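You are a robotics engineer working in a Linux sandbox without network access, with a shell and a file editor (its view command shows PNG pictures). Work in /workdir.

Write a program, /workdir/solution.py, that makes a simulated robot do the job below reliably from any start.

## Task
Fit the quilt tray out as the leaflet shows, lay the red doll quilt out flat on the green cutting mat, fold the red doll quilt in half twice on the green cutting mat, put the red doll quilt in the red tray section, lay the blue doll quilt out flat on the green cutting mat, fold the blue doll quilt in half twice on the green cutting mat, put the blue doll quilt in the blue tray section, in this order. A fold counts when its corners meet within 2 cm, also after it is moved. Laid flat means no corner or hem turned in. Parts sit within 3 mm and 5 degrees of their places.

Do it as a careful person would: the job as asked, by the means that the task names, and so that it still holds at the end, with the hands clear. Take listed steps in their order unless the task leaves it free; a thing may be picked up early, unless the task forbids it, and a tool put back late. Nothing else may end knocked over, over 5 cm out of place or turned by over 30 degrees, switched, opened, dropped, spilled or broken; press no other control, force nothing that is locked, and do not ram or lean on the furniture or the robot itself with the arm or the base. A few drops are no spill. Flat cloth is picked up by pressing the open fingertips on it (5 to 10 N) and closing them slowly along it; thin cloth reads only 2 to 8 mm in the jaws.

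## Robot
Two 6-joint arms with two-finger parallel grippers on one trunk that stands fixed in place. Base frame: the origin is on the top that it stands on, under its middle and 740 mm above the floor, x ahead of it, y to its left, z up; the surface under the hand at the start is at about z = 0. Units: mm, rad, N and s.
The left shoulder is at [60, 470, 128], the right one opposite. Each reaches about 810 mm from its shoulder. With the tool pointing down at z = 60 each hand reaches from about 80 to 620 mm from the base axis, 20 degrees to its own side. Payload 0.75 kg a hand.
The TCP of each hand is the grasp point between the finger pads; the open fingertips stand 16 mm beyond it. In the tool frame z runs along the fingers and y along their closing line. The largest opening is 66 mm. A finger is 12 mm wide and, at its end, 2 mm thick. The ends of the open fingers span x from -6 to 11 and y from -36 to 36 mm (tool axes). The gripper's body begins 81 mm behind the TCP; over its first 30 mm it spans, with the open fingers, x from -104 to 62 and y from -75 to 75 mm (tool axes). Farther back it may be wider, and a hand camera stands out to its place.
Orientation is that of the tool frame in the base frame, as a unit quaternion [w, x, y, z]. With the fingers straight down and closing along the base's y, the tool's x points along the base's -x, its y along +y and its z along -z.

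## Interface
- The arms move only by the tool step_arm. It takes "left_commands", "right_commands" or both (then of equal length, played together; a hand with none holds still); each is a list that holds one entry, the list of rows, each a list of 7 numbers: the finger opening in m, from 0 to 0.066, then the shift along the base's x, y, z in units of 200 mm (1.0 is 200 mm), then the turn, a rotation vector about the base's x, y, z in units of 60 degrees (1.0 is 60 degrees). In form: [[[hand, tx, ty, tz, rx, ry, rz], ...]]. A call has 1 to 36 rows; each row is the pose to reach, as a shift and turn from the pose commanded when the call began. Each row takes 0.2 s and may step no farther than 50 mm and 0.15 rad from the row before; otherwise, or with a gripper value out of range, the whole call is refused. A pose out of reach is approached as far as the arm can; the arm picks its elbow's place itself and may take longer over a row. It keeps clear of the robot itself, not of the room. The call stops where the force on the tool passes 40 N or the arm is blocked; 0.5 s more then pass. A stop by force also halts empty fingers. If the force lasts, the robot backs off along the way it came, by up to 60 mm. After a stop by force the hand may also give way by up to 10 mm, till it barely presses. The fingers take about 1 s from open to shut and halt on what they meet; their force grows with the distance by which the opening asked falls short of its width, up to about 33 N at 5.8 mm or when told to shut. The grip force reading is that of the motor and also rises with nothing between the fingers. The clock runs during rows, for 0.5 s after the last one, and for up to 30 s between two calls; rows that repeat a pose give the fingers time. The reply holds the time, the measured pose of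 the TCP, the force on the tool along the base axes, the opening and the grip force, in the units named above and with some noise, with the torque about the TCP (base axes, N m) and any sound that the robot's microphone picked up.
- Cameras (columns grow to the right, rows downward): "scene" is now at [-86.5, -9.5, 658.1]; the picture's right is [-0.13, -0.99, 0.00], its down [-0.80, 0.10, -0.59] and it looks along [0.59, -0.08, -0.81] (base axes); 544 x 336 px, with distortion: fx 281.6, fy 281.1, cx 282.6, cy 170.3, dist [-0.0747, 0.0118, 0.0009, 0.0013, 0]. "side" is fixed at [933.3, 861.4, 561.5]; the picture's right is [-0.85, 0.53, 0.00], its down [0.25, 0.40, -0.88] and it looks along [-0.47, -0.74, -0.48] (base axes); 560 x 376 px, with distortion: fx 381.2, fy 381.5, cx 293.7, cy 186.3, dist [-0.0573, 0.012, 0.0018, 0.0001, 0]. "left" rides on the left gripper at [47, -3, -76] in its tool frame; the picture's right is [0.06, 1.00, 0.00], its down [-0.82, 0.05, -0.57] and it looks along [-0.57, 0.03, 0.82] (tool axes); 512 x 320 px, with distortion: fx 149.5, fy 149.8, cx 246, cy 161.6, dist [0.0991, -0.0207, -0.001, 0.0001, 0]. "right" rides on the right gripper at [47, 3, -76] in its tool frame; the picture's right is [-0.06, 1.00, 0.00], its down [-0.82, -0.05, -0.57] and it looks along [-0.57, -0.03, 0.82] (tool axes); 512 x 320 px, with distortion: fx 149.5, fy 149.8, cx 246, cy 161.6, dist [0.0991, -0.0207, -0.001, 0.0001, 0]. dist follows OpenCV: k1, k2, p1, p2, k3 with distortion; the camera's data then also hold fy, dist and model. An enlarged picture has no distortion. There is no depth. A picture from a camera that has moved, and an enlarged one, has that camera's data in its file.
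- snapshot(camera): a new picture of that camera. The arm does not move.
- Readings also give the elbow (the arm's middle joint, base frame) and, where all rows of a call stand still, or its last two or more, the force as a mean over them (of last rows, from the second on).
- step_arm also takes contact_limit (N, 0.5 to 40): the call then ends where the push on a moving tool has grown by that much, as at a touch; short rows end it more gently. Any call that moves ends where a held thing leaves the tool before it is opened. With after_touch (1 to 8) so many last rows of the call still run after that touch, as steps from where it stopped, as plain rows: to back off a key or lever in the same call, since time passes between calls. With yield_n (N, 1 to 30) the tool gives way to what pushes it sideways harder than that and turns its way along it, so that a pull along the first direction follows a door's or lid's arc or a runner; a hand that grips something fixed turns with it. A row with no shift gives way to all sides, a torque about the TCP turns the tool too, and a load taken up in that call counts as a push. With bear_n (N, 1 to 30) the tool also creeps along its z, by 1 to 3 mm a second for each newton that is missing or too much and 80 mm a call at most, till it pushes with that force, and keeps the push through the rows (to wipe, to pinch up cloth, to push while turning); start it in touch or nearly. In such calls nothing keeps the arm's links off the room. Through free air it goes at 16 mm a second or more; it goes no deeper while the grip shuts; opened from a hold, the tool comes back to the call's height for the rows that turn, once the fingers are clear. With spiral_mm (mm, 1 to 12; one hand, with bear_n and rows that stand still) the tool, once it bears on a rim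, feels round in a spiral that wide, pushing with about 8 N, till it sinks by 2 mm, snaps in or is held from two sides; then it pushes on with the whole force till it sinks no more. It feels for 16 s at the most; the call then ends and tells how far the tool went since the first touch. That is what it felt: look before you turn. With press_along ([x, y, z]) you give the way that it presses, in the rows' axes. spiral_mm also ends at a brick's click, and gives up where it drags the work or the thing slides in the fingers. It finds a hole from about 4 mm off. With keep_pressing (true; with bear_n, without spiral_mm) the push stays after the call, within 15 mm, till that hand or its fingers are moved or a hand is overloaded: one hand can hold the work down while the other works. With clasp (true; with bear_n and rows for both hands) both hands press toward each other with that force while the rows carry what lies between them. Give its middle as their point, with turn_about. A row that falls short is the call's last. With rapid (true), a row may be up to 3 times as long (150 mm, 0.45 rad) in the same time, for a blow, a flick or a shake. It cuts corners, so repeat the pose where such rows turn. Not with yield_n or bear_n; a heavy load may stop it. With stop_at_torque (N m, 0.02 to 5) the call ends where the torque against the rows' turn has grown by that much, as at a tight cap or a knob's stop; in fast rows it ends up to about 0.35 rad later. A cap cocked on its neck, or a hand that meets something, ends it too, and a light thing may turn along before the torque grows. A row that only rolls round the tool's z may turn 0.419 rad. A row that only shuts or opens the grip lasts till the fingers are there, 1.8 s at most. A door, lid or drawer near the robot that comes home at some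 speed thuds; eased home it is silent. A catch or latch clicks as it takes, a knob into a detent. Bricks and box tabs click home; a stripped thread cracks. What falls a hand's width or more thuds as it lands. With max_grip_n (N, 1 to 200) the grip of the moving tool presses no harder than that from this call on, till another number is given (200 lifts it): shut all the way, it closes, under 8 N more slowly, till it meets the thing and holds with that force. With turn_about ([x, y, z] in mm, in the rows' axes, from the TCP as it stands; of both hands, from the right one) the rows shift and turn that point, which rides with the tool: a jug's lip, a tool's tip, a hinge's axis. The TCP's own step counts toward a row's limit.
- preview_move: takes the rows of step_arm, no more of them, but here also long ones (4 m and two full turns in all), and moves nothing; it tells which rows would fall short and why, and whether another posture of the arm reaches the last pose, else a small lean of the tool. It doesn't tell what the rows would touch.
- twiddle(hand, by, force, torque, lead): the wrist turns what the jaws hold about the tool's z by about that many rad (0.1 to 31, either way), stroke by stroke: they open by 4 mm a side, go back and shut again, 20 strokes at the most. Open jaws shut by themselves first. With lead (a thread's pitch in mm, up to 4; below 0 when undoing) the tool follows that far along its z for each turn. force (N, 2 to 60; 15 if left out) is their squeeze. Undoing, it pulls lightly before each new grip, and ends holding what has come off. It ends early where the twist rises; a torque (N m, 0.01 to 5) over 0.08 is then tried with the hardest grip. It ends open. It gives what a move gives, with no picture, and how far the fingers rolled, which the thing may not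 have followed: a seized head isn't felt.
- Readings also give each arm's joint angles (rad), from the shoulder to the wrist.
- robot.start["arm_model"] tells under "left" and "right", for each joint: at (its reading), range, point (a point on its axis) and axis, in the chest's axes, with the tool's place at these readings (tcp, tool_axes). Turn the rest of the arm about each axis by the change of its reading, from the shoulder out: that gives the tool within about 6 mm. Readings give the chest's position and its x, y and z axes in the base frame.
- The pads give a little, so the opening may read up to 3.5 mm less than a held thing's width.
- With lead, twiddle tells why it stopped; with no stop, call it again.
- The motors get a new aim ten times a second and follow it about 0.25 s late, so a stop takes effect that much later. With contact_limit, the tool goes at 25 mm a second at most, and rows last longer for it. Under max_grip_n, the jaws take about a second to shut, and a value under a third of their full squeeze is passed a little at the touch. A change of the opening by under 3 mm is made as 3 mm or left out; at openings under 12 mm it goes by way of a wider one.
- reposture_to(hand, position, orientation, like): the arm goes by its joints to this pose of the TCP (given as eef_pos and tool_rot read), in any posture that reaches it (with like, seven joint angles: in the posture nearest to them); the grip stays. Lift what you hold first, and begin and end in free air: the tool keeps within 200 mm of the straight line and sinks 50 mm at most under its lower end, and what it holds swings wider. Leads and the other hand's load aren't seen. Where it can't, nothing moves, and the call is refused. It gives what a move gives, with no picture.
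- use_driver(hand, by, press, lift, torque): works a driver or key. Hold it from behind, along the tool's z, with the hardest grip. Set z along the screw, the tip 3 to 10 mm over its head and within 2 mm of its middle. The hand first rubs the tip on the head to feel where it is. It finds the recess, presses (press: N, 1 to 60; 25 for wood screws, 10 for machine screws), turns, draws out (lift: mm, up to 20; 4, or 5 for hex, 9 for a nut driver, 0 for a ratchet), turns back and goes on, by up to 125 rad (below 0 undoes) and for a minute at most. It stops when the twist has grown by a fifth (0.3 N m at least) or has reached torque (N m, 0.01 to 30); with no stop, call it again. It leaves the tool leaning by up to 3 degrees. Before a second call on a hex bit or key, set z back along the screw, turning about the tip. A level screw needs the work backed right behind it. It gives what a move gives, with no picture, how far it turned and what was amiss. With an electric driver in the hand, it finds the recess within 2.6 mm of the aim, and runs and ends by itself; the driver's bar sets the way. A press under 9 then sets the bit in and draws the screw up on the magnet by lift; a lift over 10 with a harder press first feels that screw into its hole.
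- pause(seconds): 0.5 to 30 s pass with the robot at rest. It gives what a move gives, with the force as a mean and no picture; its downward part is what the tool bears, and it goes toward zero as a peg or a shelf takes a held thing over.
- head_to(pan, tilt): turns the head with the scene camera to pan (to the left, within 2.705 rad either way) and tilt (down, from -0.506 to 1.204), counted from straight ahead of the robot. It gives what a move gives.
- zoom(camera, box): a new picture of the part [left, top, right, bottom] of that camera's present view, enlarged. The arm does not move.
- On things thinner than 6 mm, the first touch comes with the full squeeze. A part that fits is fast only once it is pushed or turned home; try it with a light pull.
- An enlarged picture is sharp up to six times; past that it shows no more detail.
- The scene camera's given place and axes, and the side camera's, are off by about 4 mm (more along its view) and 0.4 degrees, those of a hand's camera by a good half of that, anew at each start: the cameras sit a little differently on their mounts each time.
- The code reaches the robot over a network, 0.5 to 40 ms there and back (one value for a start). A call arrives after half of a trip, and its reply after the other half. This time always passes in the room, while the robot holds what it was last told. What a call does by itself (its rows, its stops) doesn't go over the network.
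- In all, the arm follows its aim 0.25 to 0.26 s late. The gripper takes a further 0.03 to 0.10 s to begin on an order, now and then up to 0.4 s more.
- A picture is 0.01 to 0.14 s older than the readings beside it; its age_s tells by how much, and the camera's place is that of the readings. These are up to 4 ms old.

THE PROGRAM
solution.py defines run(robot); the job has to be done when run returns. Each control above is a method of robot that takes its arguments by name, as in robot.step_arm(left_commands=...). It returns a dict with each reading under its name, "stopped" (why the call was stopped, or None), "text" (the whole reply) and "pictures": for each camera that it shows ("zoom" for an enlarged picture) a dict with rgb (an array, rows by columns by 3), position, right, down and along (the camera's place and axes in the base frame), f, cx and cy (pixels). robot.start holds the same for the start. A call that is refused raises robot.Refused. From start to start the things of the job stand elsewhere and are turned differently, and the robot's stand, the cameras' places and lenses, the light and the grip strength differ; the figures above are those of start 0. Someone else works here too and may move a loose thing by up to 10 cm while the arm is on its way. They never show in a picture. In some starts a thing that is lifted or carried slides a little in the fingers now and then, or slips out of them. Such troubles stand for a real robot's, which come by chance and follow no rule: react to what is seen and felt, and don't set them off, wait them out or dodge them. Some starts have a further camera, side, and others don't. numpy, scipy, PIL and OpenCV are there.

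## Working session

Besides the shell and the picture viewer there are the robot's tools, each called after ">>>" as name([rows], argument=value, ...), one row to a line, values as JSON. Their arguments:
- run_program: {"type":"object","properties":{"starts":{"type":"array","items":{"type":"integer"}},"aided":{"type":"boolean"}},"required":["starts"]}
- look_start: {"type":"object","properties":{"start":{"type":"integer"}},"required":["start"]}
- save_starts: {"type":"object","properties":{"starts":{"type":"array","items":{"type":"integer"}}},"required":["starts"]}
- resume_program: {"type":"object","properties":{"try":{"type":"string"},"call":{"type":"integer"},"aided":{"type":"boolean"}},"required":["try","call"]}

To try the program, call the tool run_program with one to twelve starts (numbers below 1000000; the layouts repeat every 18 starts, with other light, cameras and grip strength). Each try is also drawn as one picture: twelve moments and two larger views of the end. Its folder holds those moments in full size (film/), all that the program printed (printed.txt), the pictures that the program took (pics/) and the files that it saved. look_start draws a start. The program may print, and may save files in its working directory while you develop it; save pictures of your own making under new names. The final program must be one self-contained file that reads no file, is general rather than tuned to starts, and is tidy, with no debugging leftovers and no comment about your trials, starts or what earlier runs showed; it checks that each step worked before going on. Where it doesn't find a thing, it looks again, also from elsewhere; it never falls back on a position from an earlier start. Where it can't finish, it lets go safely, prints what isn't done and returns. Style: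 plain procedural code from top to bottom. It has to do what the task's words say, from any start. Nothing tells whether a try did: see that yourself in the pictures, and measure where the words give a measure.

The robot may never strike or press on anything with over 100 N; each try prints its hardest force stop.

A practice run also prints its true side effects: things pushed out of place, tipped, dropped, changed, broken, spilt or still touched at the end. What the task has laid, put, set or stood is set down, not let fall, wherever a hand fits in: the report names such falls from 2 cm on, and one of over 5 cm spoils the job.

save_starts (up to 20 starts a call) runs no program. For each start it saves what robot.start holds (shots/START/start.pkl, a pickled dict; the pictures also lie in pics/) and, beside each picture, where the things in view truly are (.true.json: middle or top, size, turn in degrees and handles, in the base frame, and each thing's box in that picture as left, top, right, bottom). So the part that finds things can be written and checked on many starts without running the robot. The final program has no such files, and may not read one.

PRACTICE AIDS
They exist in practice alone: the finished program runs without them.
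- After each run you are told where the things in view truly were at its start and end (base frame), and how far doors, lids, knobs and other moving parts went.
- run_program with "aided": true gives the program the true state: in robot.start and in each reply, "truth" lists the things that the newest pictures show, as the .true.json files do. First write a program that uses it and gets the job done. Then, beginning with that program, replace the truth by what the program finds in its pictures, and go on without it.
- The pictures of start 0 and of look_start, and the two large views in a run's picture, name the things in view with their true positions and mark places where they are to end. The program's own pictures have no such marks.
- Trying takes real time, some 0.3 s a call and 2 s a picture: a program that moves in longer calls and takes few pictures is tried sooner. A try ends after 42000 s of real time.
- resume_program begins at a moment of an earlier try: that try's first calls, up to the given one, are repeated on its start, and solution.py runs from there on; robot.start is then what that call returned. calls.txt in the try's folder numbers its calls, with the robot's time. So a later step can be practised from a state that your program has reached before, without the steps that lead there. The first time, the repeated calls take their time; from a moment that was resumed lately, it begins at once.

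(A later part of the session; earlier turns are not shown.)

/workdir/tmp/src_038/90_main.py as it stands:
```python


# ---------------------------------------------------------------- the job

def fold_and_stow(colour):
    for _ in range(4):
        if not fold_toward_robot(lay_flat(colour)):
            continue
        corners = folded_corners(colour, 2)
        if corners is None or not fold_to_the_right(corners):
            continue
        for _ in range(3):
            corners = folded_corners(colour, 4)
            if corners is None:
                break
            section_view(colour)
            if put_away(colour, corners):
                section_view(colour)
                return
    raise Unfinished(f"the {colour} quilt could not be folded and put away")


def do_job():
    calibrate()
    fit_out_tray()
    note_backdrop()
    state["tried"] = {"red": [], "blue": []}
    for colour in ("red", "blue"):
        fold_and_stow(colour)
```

View /workdir/tmp/m.png

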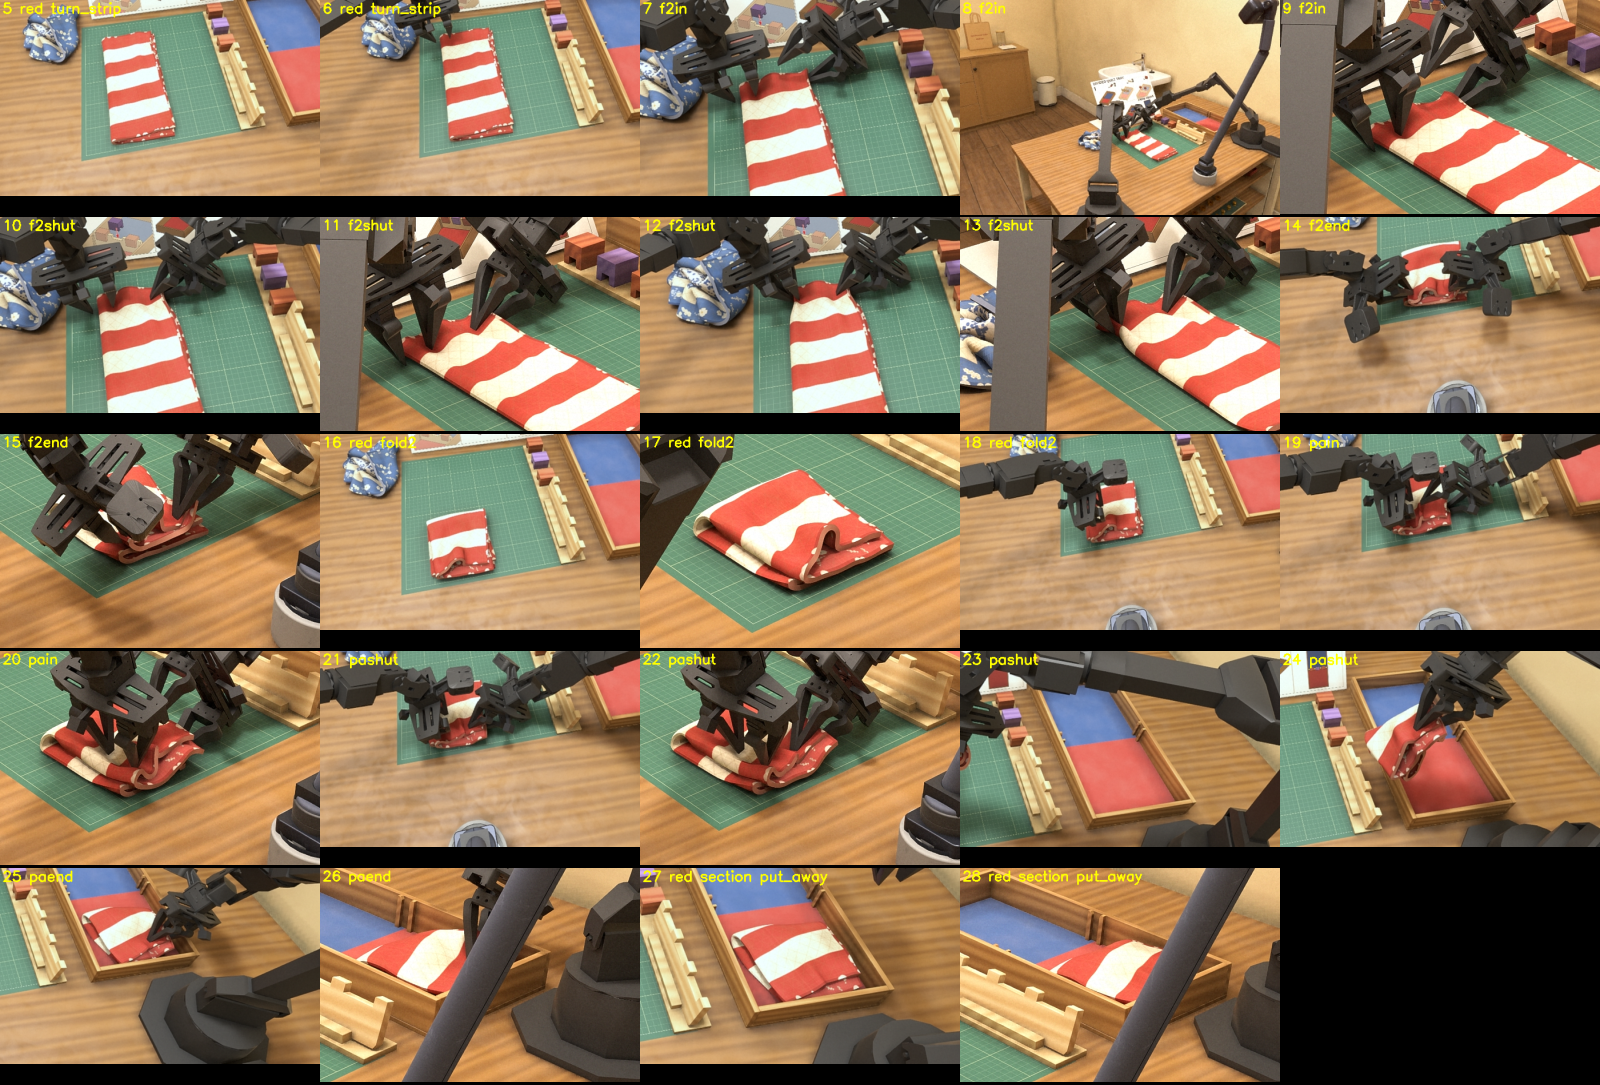

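```bash
cd /workdir; ls; wc -l src/* exp/*
```

```text
an1.py
an2.py
an3.py
build.sh
cam.py
cols.py
cols2.py
dims.py
exp
fric.py
fric2.py
fric3.py
ik.py
kin.py
lag.py
lib.py
maps.py
matfit.py
mk.sh
mkresume.py
mont.py
pics
runs
shots
show.py
shows.py
solution.py
src
start0
summ.py
tfit.py
tfit2.py
tips.py
tmp
var.sh
    78 src/00_head.py
   210 src/10_arm.py
   269 src/20_camera.py
   209 src/30_shapes.py
   306 src/40_fit.py
   128 src/50_see_cloth.py
   274 src/60_flatten.py
   160 src/70_fold.py
    39 src/90_main.py
    42 exp/_h.py
    81 exp/cl.py
   112 exp/cl2.py
   160 exp/cl3.py
    69 exp/dev.py
    80 exp/devc.py
    18 exp/e1.py
   217 exp/e10.py
    10 exp/e10_.py
   237 exp/e11.py
    30 exp/e11_.py
   243 exp/e12.py
     5 exp/e12_.py
   244 exp/e13.py
     6 exp/e13_.py
   244 exp/e14.py
     6 exp/e14_.py
   321 exp/e15.py
     3 exp/e15_.py
   305 exp/e16.py
    25 exp/e16_.py
   335 exp/e17.py
     5 exp/e17_.py
   347 exp/e18.py
     3 exp/e18_.py
   358 exp/e19.py
    14 exp/e19_.py
    33 exp/e2.py
   371 exp/e20.py
     4 exp/e20_.py
   381 exp/e21.py
    14 exp/e21_.py
    29 exp/e3.py
    17 exp/e4.py
    25 exp/e5.py
     7 exp/e6.py
    88 exp/e7.py
     7 exp/e7_.py
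   117 exp/e8.py
    22 exp/e8_.py
   194 exp/e9.py
     5 exp/e9_.py
     6 exp/f1.py
    12 exp/f2.py
    12 exp/f3.py
    27 exp/f4.py
    23 exp/f4lib.py
     1 exp/f5.py
    29 exp/f6.py
   105 exp/g1.py
     7 exp/g1_.py
     5 exp/g2.py
    98 exp/gfold.py
     7 exp/h1.py
     7 exp/h2.py
     6 exp/h3.py
    35 exp/hfold.py
    59 exp/lib0.py
   108 exp/lib1.py
    14 exp/resume_state.py
  7068 total
```

```bash
cd /workdir; cat src/00_head.py src/10_arm.py
```

```text
"""Fits out the quilt tray, then flattens, folds and stows the two doll quilts.

Lengths are in mm and angles in rad. A hand's pose is the six numbers
(x, y, z of the fingertips, yaw, lean toward x, lean toward y). At yaw 0 the
fingers close along y and the hand's camera looks ahead, along x.
"""
import re

import cv2
import numpy as np
from scipy import ndimage
from scipy.spatial.transform import Rotation

HANDS = ("left", "right")
SIDE = {"left": 1.0, "right": -1.0}
SHOULDER = {hand: np.array([60.0, 470.0 * SIDE[hand], 128.0]) for hand in HANDS}
PARK = {hand: np.array([250.0, 490.0 * SIDE[hand], 200.0, 0, 0, 0]) for hand in HANDS}
UPPER_ARM, FOREARM, WRIST_TO_TIP, TCP_TO_TIP = 306.0, 300.0, 216.0, 16.0
WRIST_REACH, FULL_REACH = 572.0, 590.0
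JOINT_PLAY = np.array([3.0, 10.0, 10.0, 3.0, 4.0, 3.0]) / 1000
RUN_UP = np.array([18.0, 45.0, 40.0, 28.0, 28.0, 28.0]) / 1000
FINGERS_DOWN = np.diag([-1.0, 1.0, -1.0])
UP, DOWN = np.array([0.0, 0.0, 1.0]), [0, 0, -1]
WIDE_OPEN, THINNEST, FINGER_MIDDLE = 66.0, 0.8, 4.0

MAT_HALF, MAT_GRID = 190.0, 60.0
FLOOR, HOLDER_TOP, NOTCH, GROOVE = 6.0, 8.0, 44.0, 12.0
# Tones against the mat's, and their spread.
COLOURS = {"cedar": ((0.5, 0.78, -0.12), (0.13, 0.3, 0.3)), "lavender": ((0.83, 0, -0.08), (0.2, 0.2, 0.4)),
           "pale": ((0.2, 0.3, 0.25), (0.18, 0.3, 0.25)), "red": ((1.0, 0.95, -0.52), (0.2, 0.25, 0.5)),
           "blue": ((0.53, -0.39, -0.3), (0.15, 0.2, 0.5))}

state = {}


class Unfinished(Exception):
    """A step could not be completed."""


# ---------------------------------------------------------------- geometry

def unit(vector):
    return vector / max(np.linalg.norm(vector), 1e-9)


def heading(angle):
    return np.array([np.cos(angle), np.sin(angle)])


def bearing(vector):
    return np.arctan2(vector[1], vector[0])


def wrap(angle, period=2 * np.pi):
    return (angle + period / 2) % period - period / 2


def spin(rotation_vector):
    return Rotation.from_rotvec(rotation_vector).as_matrix()


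def spin_between(before, after):
    return Rotation.from_matrix(after @ before.T).as_rotvec()


def turned(points, angle):
    """Plane points turned about the origin."""
    return np.asarray(points) @ spin(angle * UP)[:2, :2].T


def at_height(points, z):
    points = np.asarray(points, float)[..., :2]
    return np.concatenate([points, np.broadcast_to(z, points.shape[:-1])[..., None]], -1)


def raised(pose, by):
    return pose + np.array([0, 0, by, 0, 0, 0])


# ---------------------------------------------------------------- arms

def call(name, **arguments):
    reply = getattr(state["robot"], name)(**arguments)
    state["readings"].update(reply)
    if not reply["stopped"] and "out of reach" in reply["text"]:
        return {**reply, "stopped": "out of reach"}
    return reply


def tool_axes(pose):
    return spin([pose[5], -pose[4], 0]) @ spin(pose[3] * UP) @ FINGERS_DOWN


def outward(hand, point):
    """The bearing of a point as seen from the hand's shoulder."""
    return bearing(point[:2] - SHOULDER[hand][:2])


def pose_of(hand, tip, axes):
    lean = unit(axes[:2, 2]) * np.arccos(np.clip(-axes[2, 2], -1, 1))
    upright = spin([-lean[1], lean[0], 0]) @ axes @ FINGERS_DOWN
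    middle = outward(hand, tip)
    return np.r_[tip, middle + wrap(bearing(upright[:, 0]) - middle), lean]


def wrist_distance(hand, pose):
    return np.linalg.norm(pose[:3] - WRIST_TO_TIP * tool_axes(pose)[:, 2] - SHOULDER[hand])


def reaching(hand, point, yaw, least_lean=0.0, level=False, reach=WRIST_REACH):
    """The pose at a point that leans outward no more than the reach needs.

    With level, it leans only so that both fingertips stay equally high.
    """
    away = heading(outward(hand, point))
    if level:
        away = heading(yaw) * np.sign(heading(yaw) @ away)
    for lean in np.arange(least_lean, 1.45, 0.02):
        pose = np.r_[point, yaw, away * lean]
        if wrist_distance(hand, pose) < reach:
            break
    return pose


def jacobian(hand, tip, axes):
    """How the fingertips shift and turn with each of the six joints."""
    shoulder = SHOULDER[hand]
    wrist = tip - WRIST_TO_TIP * axes[:, 2]
    line = unit(wrist - shoulder)
    length = np.clip(np.linalg.norm(wrist - shoulder), 100, 600)
    across = unit(np.cross(UP, line))
    part = (length ** 2 + UPPER_ARM ** 2 - FOREARM ** 2) / (2 * length)
    elbow = shoulder + line * part + np.cross(line, across) * np.sqrt(UPPER_ARM ** 2 - part ** 2)
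    fore = unit(wrist - elbow)
    joints = np.array([UP, across, across, fore, unit(np.cross(fore, axes[:, 2])), axes[:, 2]])
    pivots = np.array([shoulder, shoulder, elbow, wrist, wrist, tip])
    return np.vstack([np.cross(joints, tip - pivots).T, joints.T])


def error_terms(hand, tip, axes):
    """The pose error per unit of each joint, tool and base offset."""
    none, eye = np.zeros((3, 3)), np.eye(3)
    lever = np.cross(eye, tip - SHOULDER[hand]).T
    return np.hstack([0.03 * jacobian(hand, tip, axes),
                      np.block([[3 * axes, none], [none, 0.005 * axes]]),
                      np.block([[6 * eye, 0.012 * lever], [none, 0.012 * eye]])])


def pose_error(hand, tip, axes):
    return error_terms(hand, tip, axes) @ state["offsets"][hand] + np.r_[axes @ state["fingers"][hand], 0, 0, 0]


def read_tool(hand):
    """The fingertips' place and the tool's axes as the motors read them."""
    w, x, y, z = state["readings"][hand + "_tool_rot"]
    axes = Rotation.from_quat([x, y, z, w]).as_matrix()
    return np.array(state["readings"][hand + "_eef_pos"]) + TCP_TO_TIP * axes[:, 2], axes


def true_tool(hand):
    tip, axes = read_tool(hand)
    error = pose_error(hand, tip, axes)
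    return tip + error[:3], spin(error[3:]) @ axes


def where(hand):
    return pose_of(hand, *true_tool(hand))


def as_read(hand, pose):
    """What the motors will read when the hand truly is at a pose."""
    tip, axes = pose[:3], tool_axes(pose)
    for _ in range(2):
        error = pose_error(hand, tip, axes)
        tip, axes = pose[:3] - error[:3], spin(-error[3:]) @ tool_axes(pose)
    return tip, axes


def gap(hand):
    return state["readings"][hand + "_finger_gap"]


def joint_turns(joints, shift):
    weight = np.array([1, 1, 1, 200, 200, 200.0])
    return np.linalg.lstsq(joints * weight[:, None], shift * weight, rcond=1e-2)[0]


def rows_along(hand, poses, run_up=None):
    """The step_arm rows through poses, the first of which is the present one.

    A joint that changes direction is sent farther by its play. With run_up
    (a distance per pose), all joints come to the last pose the way they sink.
    """
    slack, sent, before = state["slack"][hand], [], None
    for index, pose in enumerate(poses):
        tip, axes = as_read(hand, pose)
        joints, back = jacobian(hand, tip, axes), 0.0
        if before and run_up:
            slack = np.where(joint_turns(joints, np.r_[-UP, 0, 0, 0]) < -3e-4, -1.0, 1.0)
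            back = run_up[index] * RUN_UP
        elif before:
            turns = joint_turns(joints, np.r_[tip - before[0], spin_between(before[1], axes)])
            slack = np.clip(slack + np.clip(turns / 4e-4, -1, 1), -1, 1)
        before = tip, axes
        extra = joints @ ((JOINT_PLAY - back) * slack)
        axes = spin(extra[3:]) @ axes
        sent.append((tip + extra[:3] - TCP_TO_TIP * axes[:, 2], axes))
    state["slack"][hand] = slack
    return [np.r_[state["opening"][hand] / 1000, (tcp - sent[0][0]) / 200,
                  spin_between(sent[0][1], axes) / (np.pi / 3)].tolist() for tcp, axes in sent[1:]]


def within_reach(hand, pose):
    """A pose, leaned farther outward if the arm is too short for it."""
    for _ in range(80):
        if wrist_distance(hand, pose) < FULL_REACH or np.hypot(*pose[4:]) > 1.55:
            break
        pose = pose + np.r_[0, 0, 0, 0, 0.02 * heading(outward(hand, pose))]
    return pose


def move(ways, step=34.0, rest=0, **options):
    """Moves hands together, each through its pose or poses; tells why it was stopped, if it was."""
    ways = {hand: np.vstack([where(hand), [within_reach(hand, pose) for pose in np.atleast_2d(way)]])
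            for hand, way in ways.items()}
    legs = np.array([np.diff(way, axis=0) for way in ways.values()])
    length = np.linalg.norm(legs[..., :3], axis=2) / step
    turn = (abs(legs[..., 3]) + np.linalg.norm(legs[..., 4:], axis=2)) / 0.11
    marks = np.r_[0, np.cumsum(np.maximum(length, turn).max(0) + 1e-6)]
    times = np.linspace(0, marks[-1], max(2, int(np.ceil(marks[-1]))) + 1)
    times = np.r_[times, [marks[-1]] * rest]
    poses = {hand: np.array([np.interp(times, marks, column) for column in way.T]).T
             for hand, way in ways.items()}
    for first in range(0, len(times) - 1, 36):
        commands = {hand + "_commands": [rows_along(hand, poses[hand][first:first + 37])] for hand in ways}
        stopped = call("step_arm", **commands, **options)["stopped"]
        if stopped and "left the tool" in stopped and all(gap(hand) > THINNEST for hand in ways):
            row = first + int(re.search(r"\d+", stopped).group())
            ahead = {hand: way[min(np.searchsorted(marks, times[row]), len(way) - 1):] for hand, way in ways.items()}
            return move(ahead, step, rest, **options)
        if stopped:
            return stopped
    return None


def miss(hand, goal):
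    """How far a hand is from a pose; height and turns count for less."""
    return np.linalg.norm((where(hand) - goal) * [1, 1, 0.3, 40, 40, 40])


def settle(goals, within=0.6, tries=3):
    """Brings hands in free air exactly to poses: they back off upward and creep in."""
    run_up = [0, 0.2, 0.6, 1, 1, 0.7, 0.45, 0.28, 0.16, 0.08, 0.03, 0]
    far = {hand: goal for hand, goal in goals.items() if miss(hand, goal) > 8}
    if far:
        move(far)
    for _ in range(tries):
        commands = {}
        for hand, goal in goals.items():
            poses = [*np.linspace(where(hand), goal, 4), *[goal] * 8]
            commands[hand + "_commands"] = [rows_along(hand, poses, run_up)]
        call("step_arm", **commands)
        goals = {hand: goal for hand, goal in goals.items() if miss(hand, goal) > within}
        if not goals:
            return


def hold_still(hands, rows=1, **options):
    commands = {hand + "_commands": [[[state["opening"][hand] / 1000] + [0.0] * 6] * rows] for hand in hands}
    return call("step_arm", **commands, **options)["stopped"]


def grip(hands, opening, **options):
    for hand in hands:
        state["opening"][hand] = opening
    return hold_still(hands, **options)


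def park(hands=HANDS):
    """Takes hands up and out to the sides, clear of the work and of the scene camera's view."""
    ways = {}
    for hand in hands:
        now = where(hand)
        if np.linalg.norm(now[:3] - PARK[hand][:3]) > 40:
            ways[hand] = [reaching(hand, at_height(now, max(now[2], 130)), now[3], np.hypot(*now[4:])), PARK[hand]]
    if ways:
        move(ways)
```

```bash
cd /workdir; cat src/70_fold.py src/90_main.py
```

```text
# ---------------------------------------------------------------- folding

# A page's way over: share of the way, height as a share of it, how far it has turned, and the hands' lean.
PAGE = ((0.03, 0.09, 0.35, 0.6), (0.12, 0.22, 0.8, 0.95), (0.3, 0.35, 1.35, 1.1), (0.5, 0.39, 1.85, 1.0),
        (0.7, 0.33, 2.3, 0.8), (0.88, 0.19, 2.75, 0.62), (0.97, 0.08, 3.03, 0.54), (1, 0, np.pi, 0.5))
# beyond: how far the top half is laid past the near edge as seen; pull: how far each hand draws it outward.
FOLDS = {1: {"bite": 28.0, "rise": 0.0, "press": 7.0, "low": 14.0, "beyond": 5.0, "pull": 7.0},
         2: {"bite": 24.0, "rise": 7.0, "press": 6.0, "low": 24.0, "beyond": 0.0, "pull": 8.0}}
FROM_CORNER = 24.0
SHOVEL_LEAN, CLAMP_LEAN = 1.0, 0.85


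def axes_of(corners):
    """The ways from a quilt's near edge to its far one, and from its right edge to its left one."""
    near_right, far_right, far_left, near_left = corners
    away = unit(far_right + far_left - near_right - near_left)
    return away, turned(away, np.pi / 2)


def shovelling(tip, inward, opening, lean):
    """The pose whose lower fingertip is at a point, with the hand leaning along its closing line."""
    return np.r_[tip + opening / 2 * np.r_[inward * np.cos(lean), np.sin(lean)], bearing(inward) - np.pi / 2, inward * lean]


def shovel(edge, inward, depth):
    """Slides the right hand's lower finger under an edge that is held down, and shuts the fingers on it."""
    state["opening"]["right"] = WIDE_OPEN
    start = shovelling(at_height(edge - 14 * inward, -4), inward, WIDE_OPEN, SHOVEL_LEAN)
    press_on({"right": start}, 1.5, check=False)
    height = where("right")[2] - start[2] - 4
    goal = shovelling(at_height(edge + depth * inward, height), inward, WIDE_OPEN, SHOVEL_LEAN)
    for _ in range(3):
        short = (goal - where("right"))[:2] @ inward
        if short > 3:
            move({"right": where("right") + np.r_[short * inward, 0, 0, 0, 0]}, step=4, rest=1)
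    tip, lag = at_height(edge + depth * inward, height), where("right") - goal
    openings = np.r_[np.linspace(WIDE_OPEN, 0, 12), 0]
    shut_along({"right": [lag + shovelling(tip + (WIDE_OPEN - opening) / 11 * UP, inward, opening,
                                           np.interp(opening, (0, WIDE_OPEN), (CLAMP_LEAN, SHOVEL_LEAN)))
                          for opening in openings]}, openings)


def turn_page(corners, ends, least_lean):
    """Takes the hands, which hold the far corners from the sides, over to their ends; lets go there."""
    (away, leftward), ways = axes_of(corners), {}
    for hand in HANDS:
        start, end = where(hand)[:3], ends[hand]
        ways[hand] = [np.r_[start + share * (end - start) + height * np.linalg.norm(end - start) * UP,
                            bearing(away) - SIDE[hand] * turn, -SIDE[hand] * max(lean, least_lean[hand]) * leftward]
                      for share, height, turn, lean in PAGE]
    stopped = move({hand: [*way[:-1], raised(way[-1], 9)] for hand, way in ways.items()}, step=20)
    if not stopped:
        move({hand: way[-1] for hand, way in ways.items()}, step=4, rest=1)
    return not stopped and len(holding(HANDS)) == 2


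def fold(corners, layers):
    """Takes a quilt by its sides at the far corners and turns that half over like a page; tells whether it held."""
    how, (away, leftward) = FOLDS[layers], axes_of(corners)
    far, near = dict(zip(HANDS, corners[[2, 1]])), dict(zip(HANDS, corners[[3, 0]]))
    inward = {hand: -SIDE[hand] * leftward for hand in HANDS}
    starts = {hand: far[hand] + how["bite"] * inward[hand] - FROM_CORNER * away for hand in HANDS}
    grasps = {hand: (np.r_[starts[hand], 0, bearing(away), 0, 0], inward[hand]) for hand in HANDS[:3 - layers]}
    if not press_open(grasps, how["bite"] + 12, how["rise"], how["press"]):
        return False
    ends = {hand: near[hand] + (how["bite"] - how["pull"]) * inward[hand] + (FROM_CORNER - how["beyond"]) * away
            + state["landed"][hand][:2] - 2 * (state["landed"][hand][:2] @ away) * away for hand in grasps}
    if layers == 2:
        shovel(far["right"] - FROM_CORNER * away, leftward, 30.0)
        held_at = where("right")[:2] - far["right"]
        ends["right"] = near["right"] + (held_at @ leftward) * leftward - (held_at @ away + how["beyond"]) * away
    close_on(grasps, how["bite"] + 12, how["rise"])
    kept = len(holding(HANDS)) == 2 and turn_page(corners, {hand: at_height(end, how["low"]) for hand, end in ends.items()},
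                                                  {"left": 0.3 * layers, "right": 0.3 * layers})
    let_go(HANDS, 26.0)
    return kept


def slide(points, yaw, height, middle, goal, turn=0.0):
    """Presses hands on a quilt at points and slides it over the mat: its middle to a goal, turning on the way."""
    def poses(share, heights):
        return {hand: reaching(hand, at_height(middle + share * (goal - middle) + turned(point - middle, share * turn),
                                               heights[hand]), yaw + share * turn, reach=578)
                for hand, point in points.items()}

    state["opening"].update({hand: 40.0 for hand in points})
    if press_on(poses(0, {hand: height for hand in points}), 4.0):
        stations = [poses(share, {hand: where(hand)[2] for hand in points}) for share in np.linspace(0, 1, 9)[1:]]
        move({hand: [poses[hand] for poses in stations] for hand in points}, step=12, rest=1, bear_n=4.0, press_along=DOWN)
        move({hand: raised(where(hand), 50) for hand in points}, step=15)


def turn_strip(corners):
    """Turns the once folded quilt so that its right end comes to lie straight ahead."""
    away, leftward = axes_of(corners)
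    points = {"left": corners[3] - 55 * leftward + 65 * away, "right": corners[0] + 55 * leftward + 42 * away}
    goal = state["mat"][:2] + [14 - MAT_HALF + side_lengths(corners).max() / 2, 60]
    slide(points, bearing(-leftward), 8.0, corners.mean(0), goal, -bearing(-leftward))


def folded_corners(colour, layers):
    """The corners of a neatly folded quilt's outline, or None."""
    outline = quilt_outline(colour, 8 + 4 * layers)
    if outline is None:
        return None
    corners = four_corners(outline)
    short, long = np.sort(side_lengths(corners).reshape(2, 2).mean(0))
    least, most = (SHORT_SIDE - 12, LONG_SIDE + 24) if layers == 2 else (125, 178)
    return corners if 118 < short < 168 and least < long < most and roughness(outline, corners) < 18 else None


# ---------------------------------------------------------------- putting a quilt away

SECTION = {"red": -102.0, "blue": 102.0}
CLAMP_AT = 34.0
# The way in over the tray's left wall: distance from the tray's middle line, height and lean.
WAY_IN = ((133, 240, 0.5), (120, 178, 0.5), (88, 150, 0.55), (54, 118, 0.6), (23, 82, 0.6), (-4, 50, 0.58),
          (-28, 30, 0.55), (-42, 22, 0.52))


def clamp_corners(corners):
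    """Holds the folded quilt down with the left hand and takes it with the right one, close to its corners."""
    away, leftward = axes_of(corners)
    edge = corners[0] + CLAMP_AT * away
    state["opening"]["left"] = 40.0
    if not press_on({"left": np.r_[edge + 85 * leftward + 20 * away, 24, bearing(-leftward), -0.35 * leftward]}, 4.0):
        return False
    shovel(edge, leftward, 36.0)
    move({"left": raised(where("left"), 60)}, step=15)
    park(["left"])
    return bool(holding(["right"]))


def section_view(colour):
    park()
    return zoom("scene", square_around(placed(state["tray"], [SECTION[colour], 0, 0]), 150, 25.0))


def put_away(colour, corners):
    """Lifts a folded quilt by its open side and draws it into its section."""
    away, leftward = axes_of(corners)
    if clamp_corners(corners):
        now = where("right")
        along = SECTION[colour] + (now[:2] - corners.mean(0)) @ away
        move({"right": [np.r_[now[:2] + ahead * leftward, z, now[3], lean * leftward]
                        for ahead, z, lean in ((5, 40, 0.8), (20, 100, 0.6), (30, 160, 0.5), (10, 240, 0.5))]}, step=20)
    for _ in range(4):
        if not holding(["right"]):
            let_go(["right"], WIDE_OPEN)
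            return False
        find_tray()
        tray = state["tray"]
        way = [np.r_[placed(tray, [along, across, z]), yaw_of(tray), lean * tray[:2, 1]] for across, z, lean in WAY_IN]
        if miss("right", way[0]) < 12:
            break
        move({"right": way[0]}, step=20, rest=3)
    move({"right": way[1:]}, step=14, rest=1)
    let_go(["right"], 30.0)
    return True


# ---------------------------------------------------------------- the job

def fold_twice(colour):
    """Lays a quilt out flat and folds it twice; tells whether both folds came out neat."""
    if not fold(lay_flat(colour), 1):
        return False
    for _ in range(3):
        corners = folded_corners(colour, 2)
        if corners is None:
            return False
        if side_lengths(corners).argmax() % 2 == 0:
            return fold(corners, 2)
        turn_strip(corners)
    return False


def stow(colour):
    """Puts the folded quilt in its section; tells whether it got there."""
    for _ in range(3):
        corners = folded_corners(colour, 4)
        if corners is None:
            return False
        section_view(colour)
        if put_away(colour, corners):
            section_view(colour)
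            return True
    return False


def do_job():
    calibrate()
    fit_out_tray()
    note_backdrop()
    state["tried"] = {"red": [], "blue": []}
    for colour in ("red", "blue"):
        if not any(fold_twice(colour) and stow(colour) for _ in range(4)):
            raise Unfinished(f"the {colour} quilt could not be folded and put away")
```

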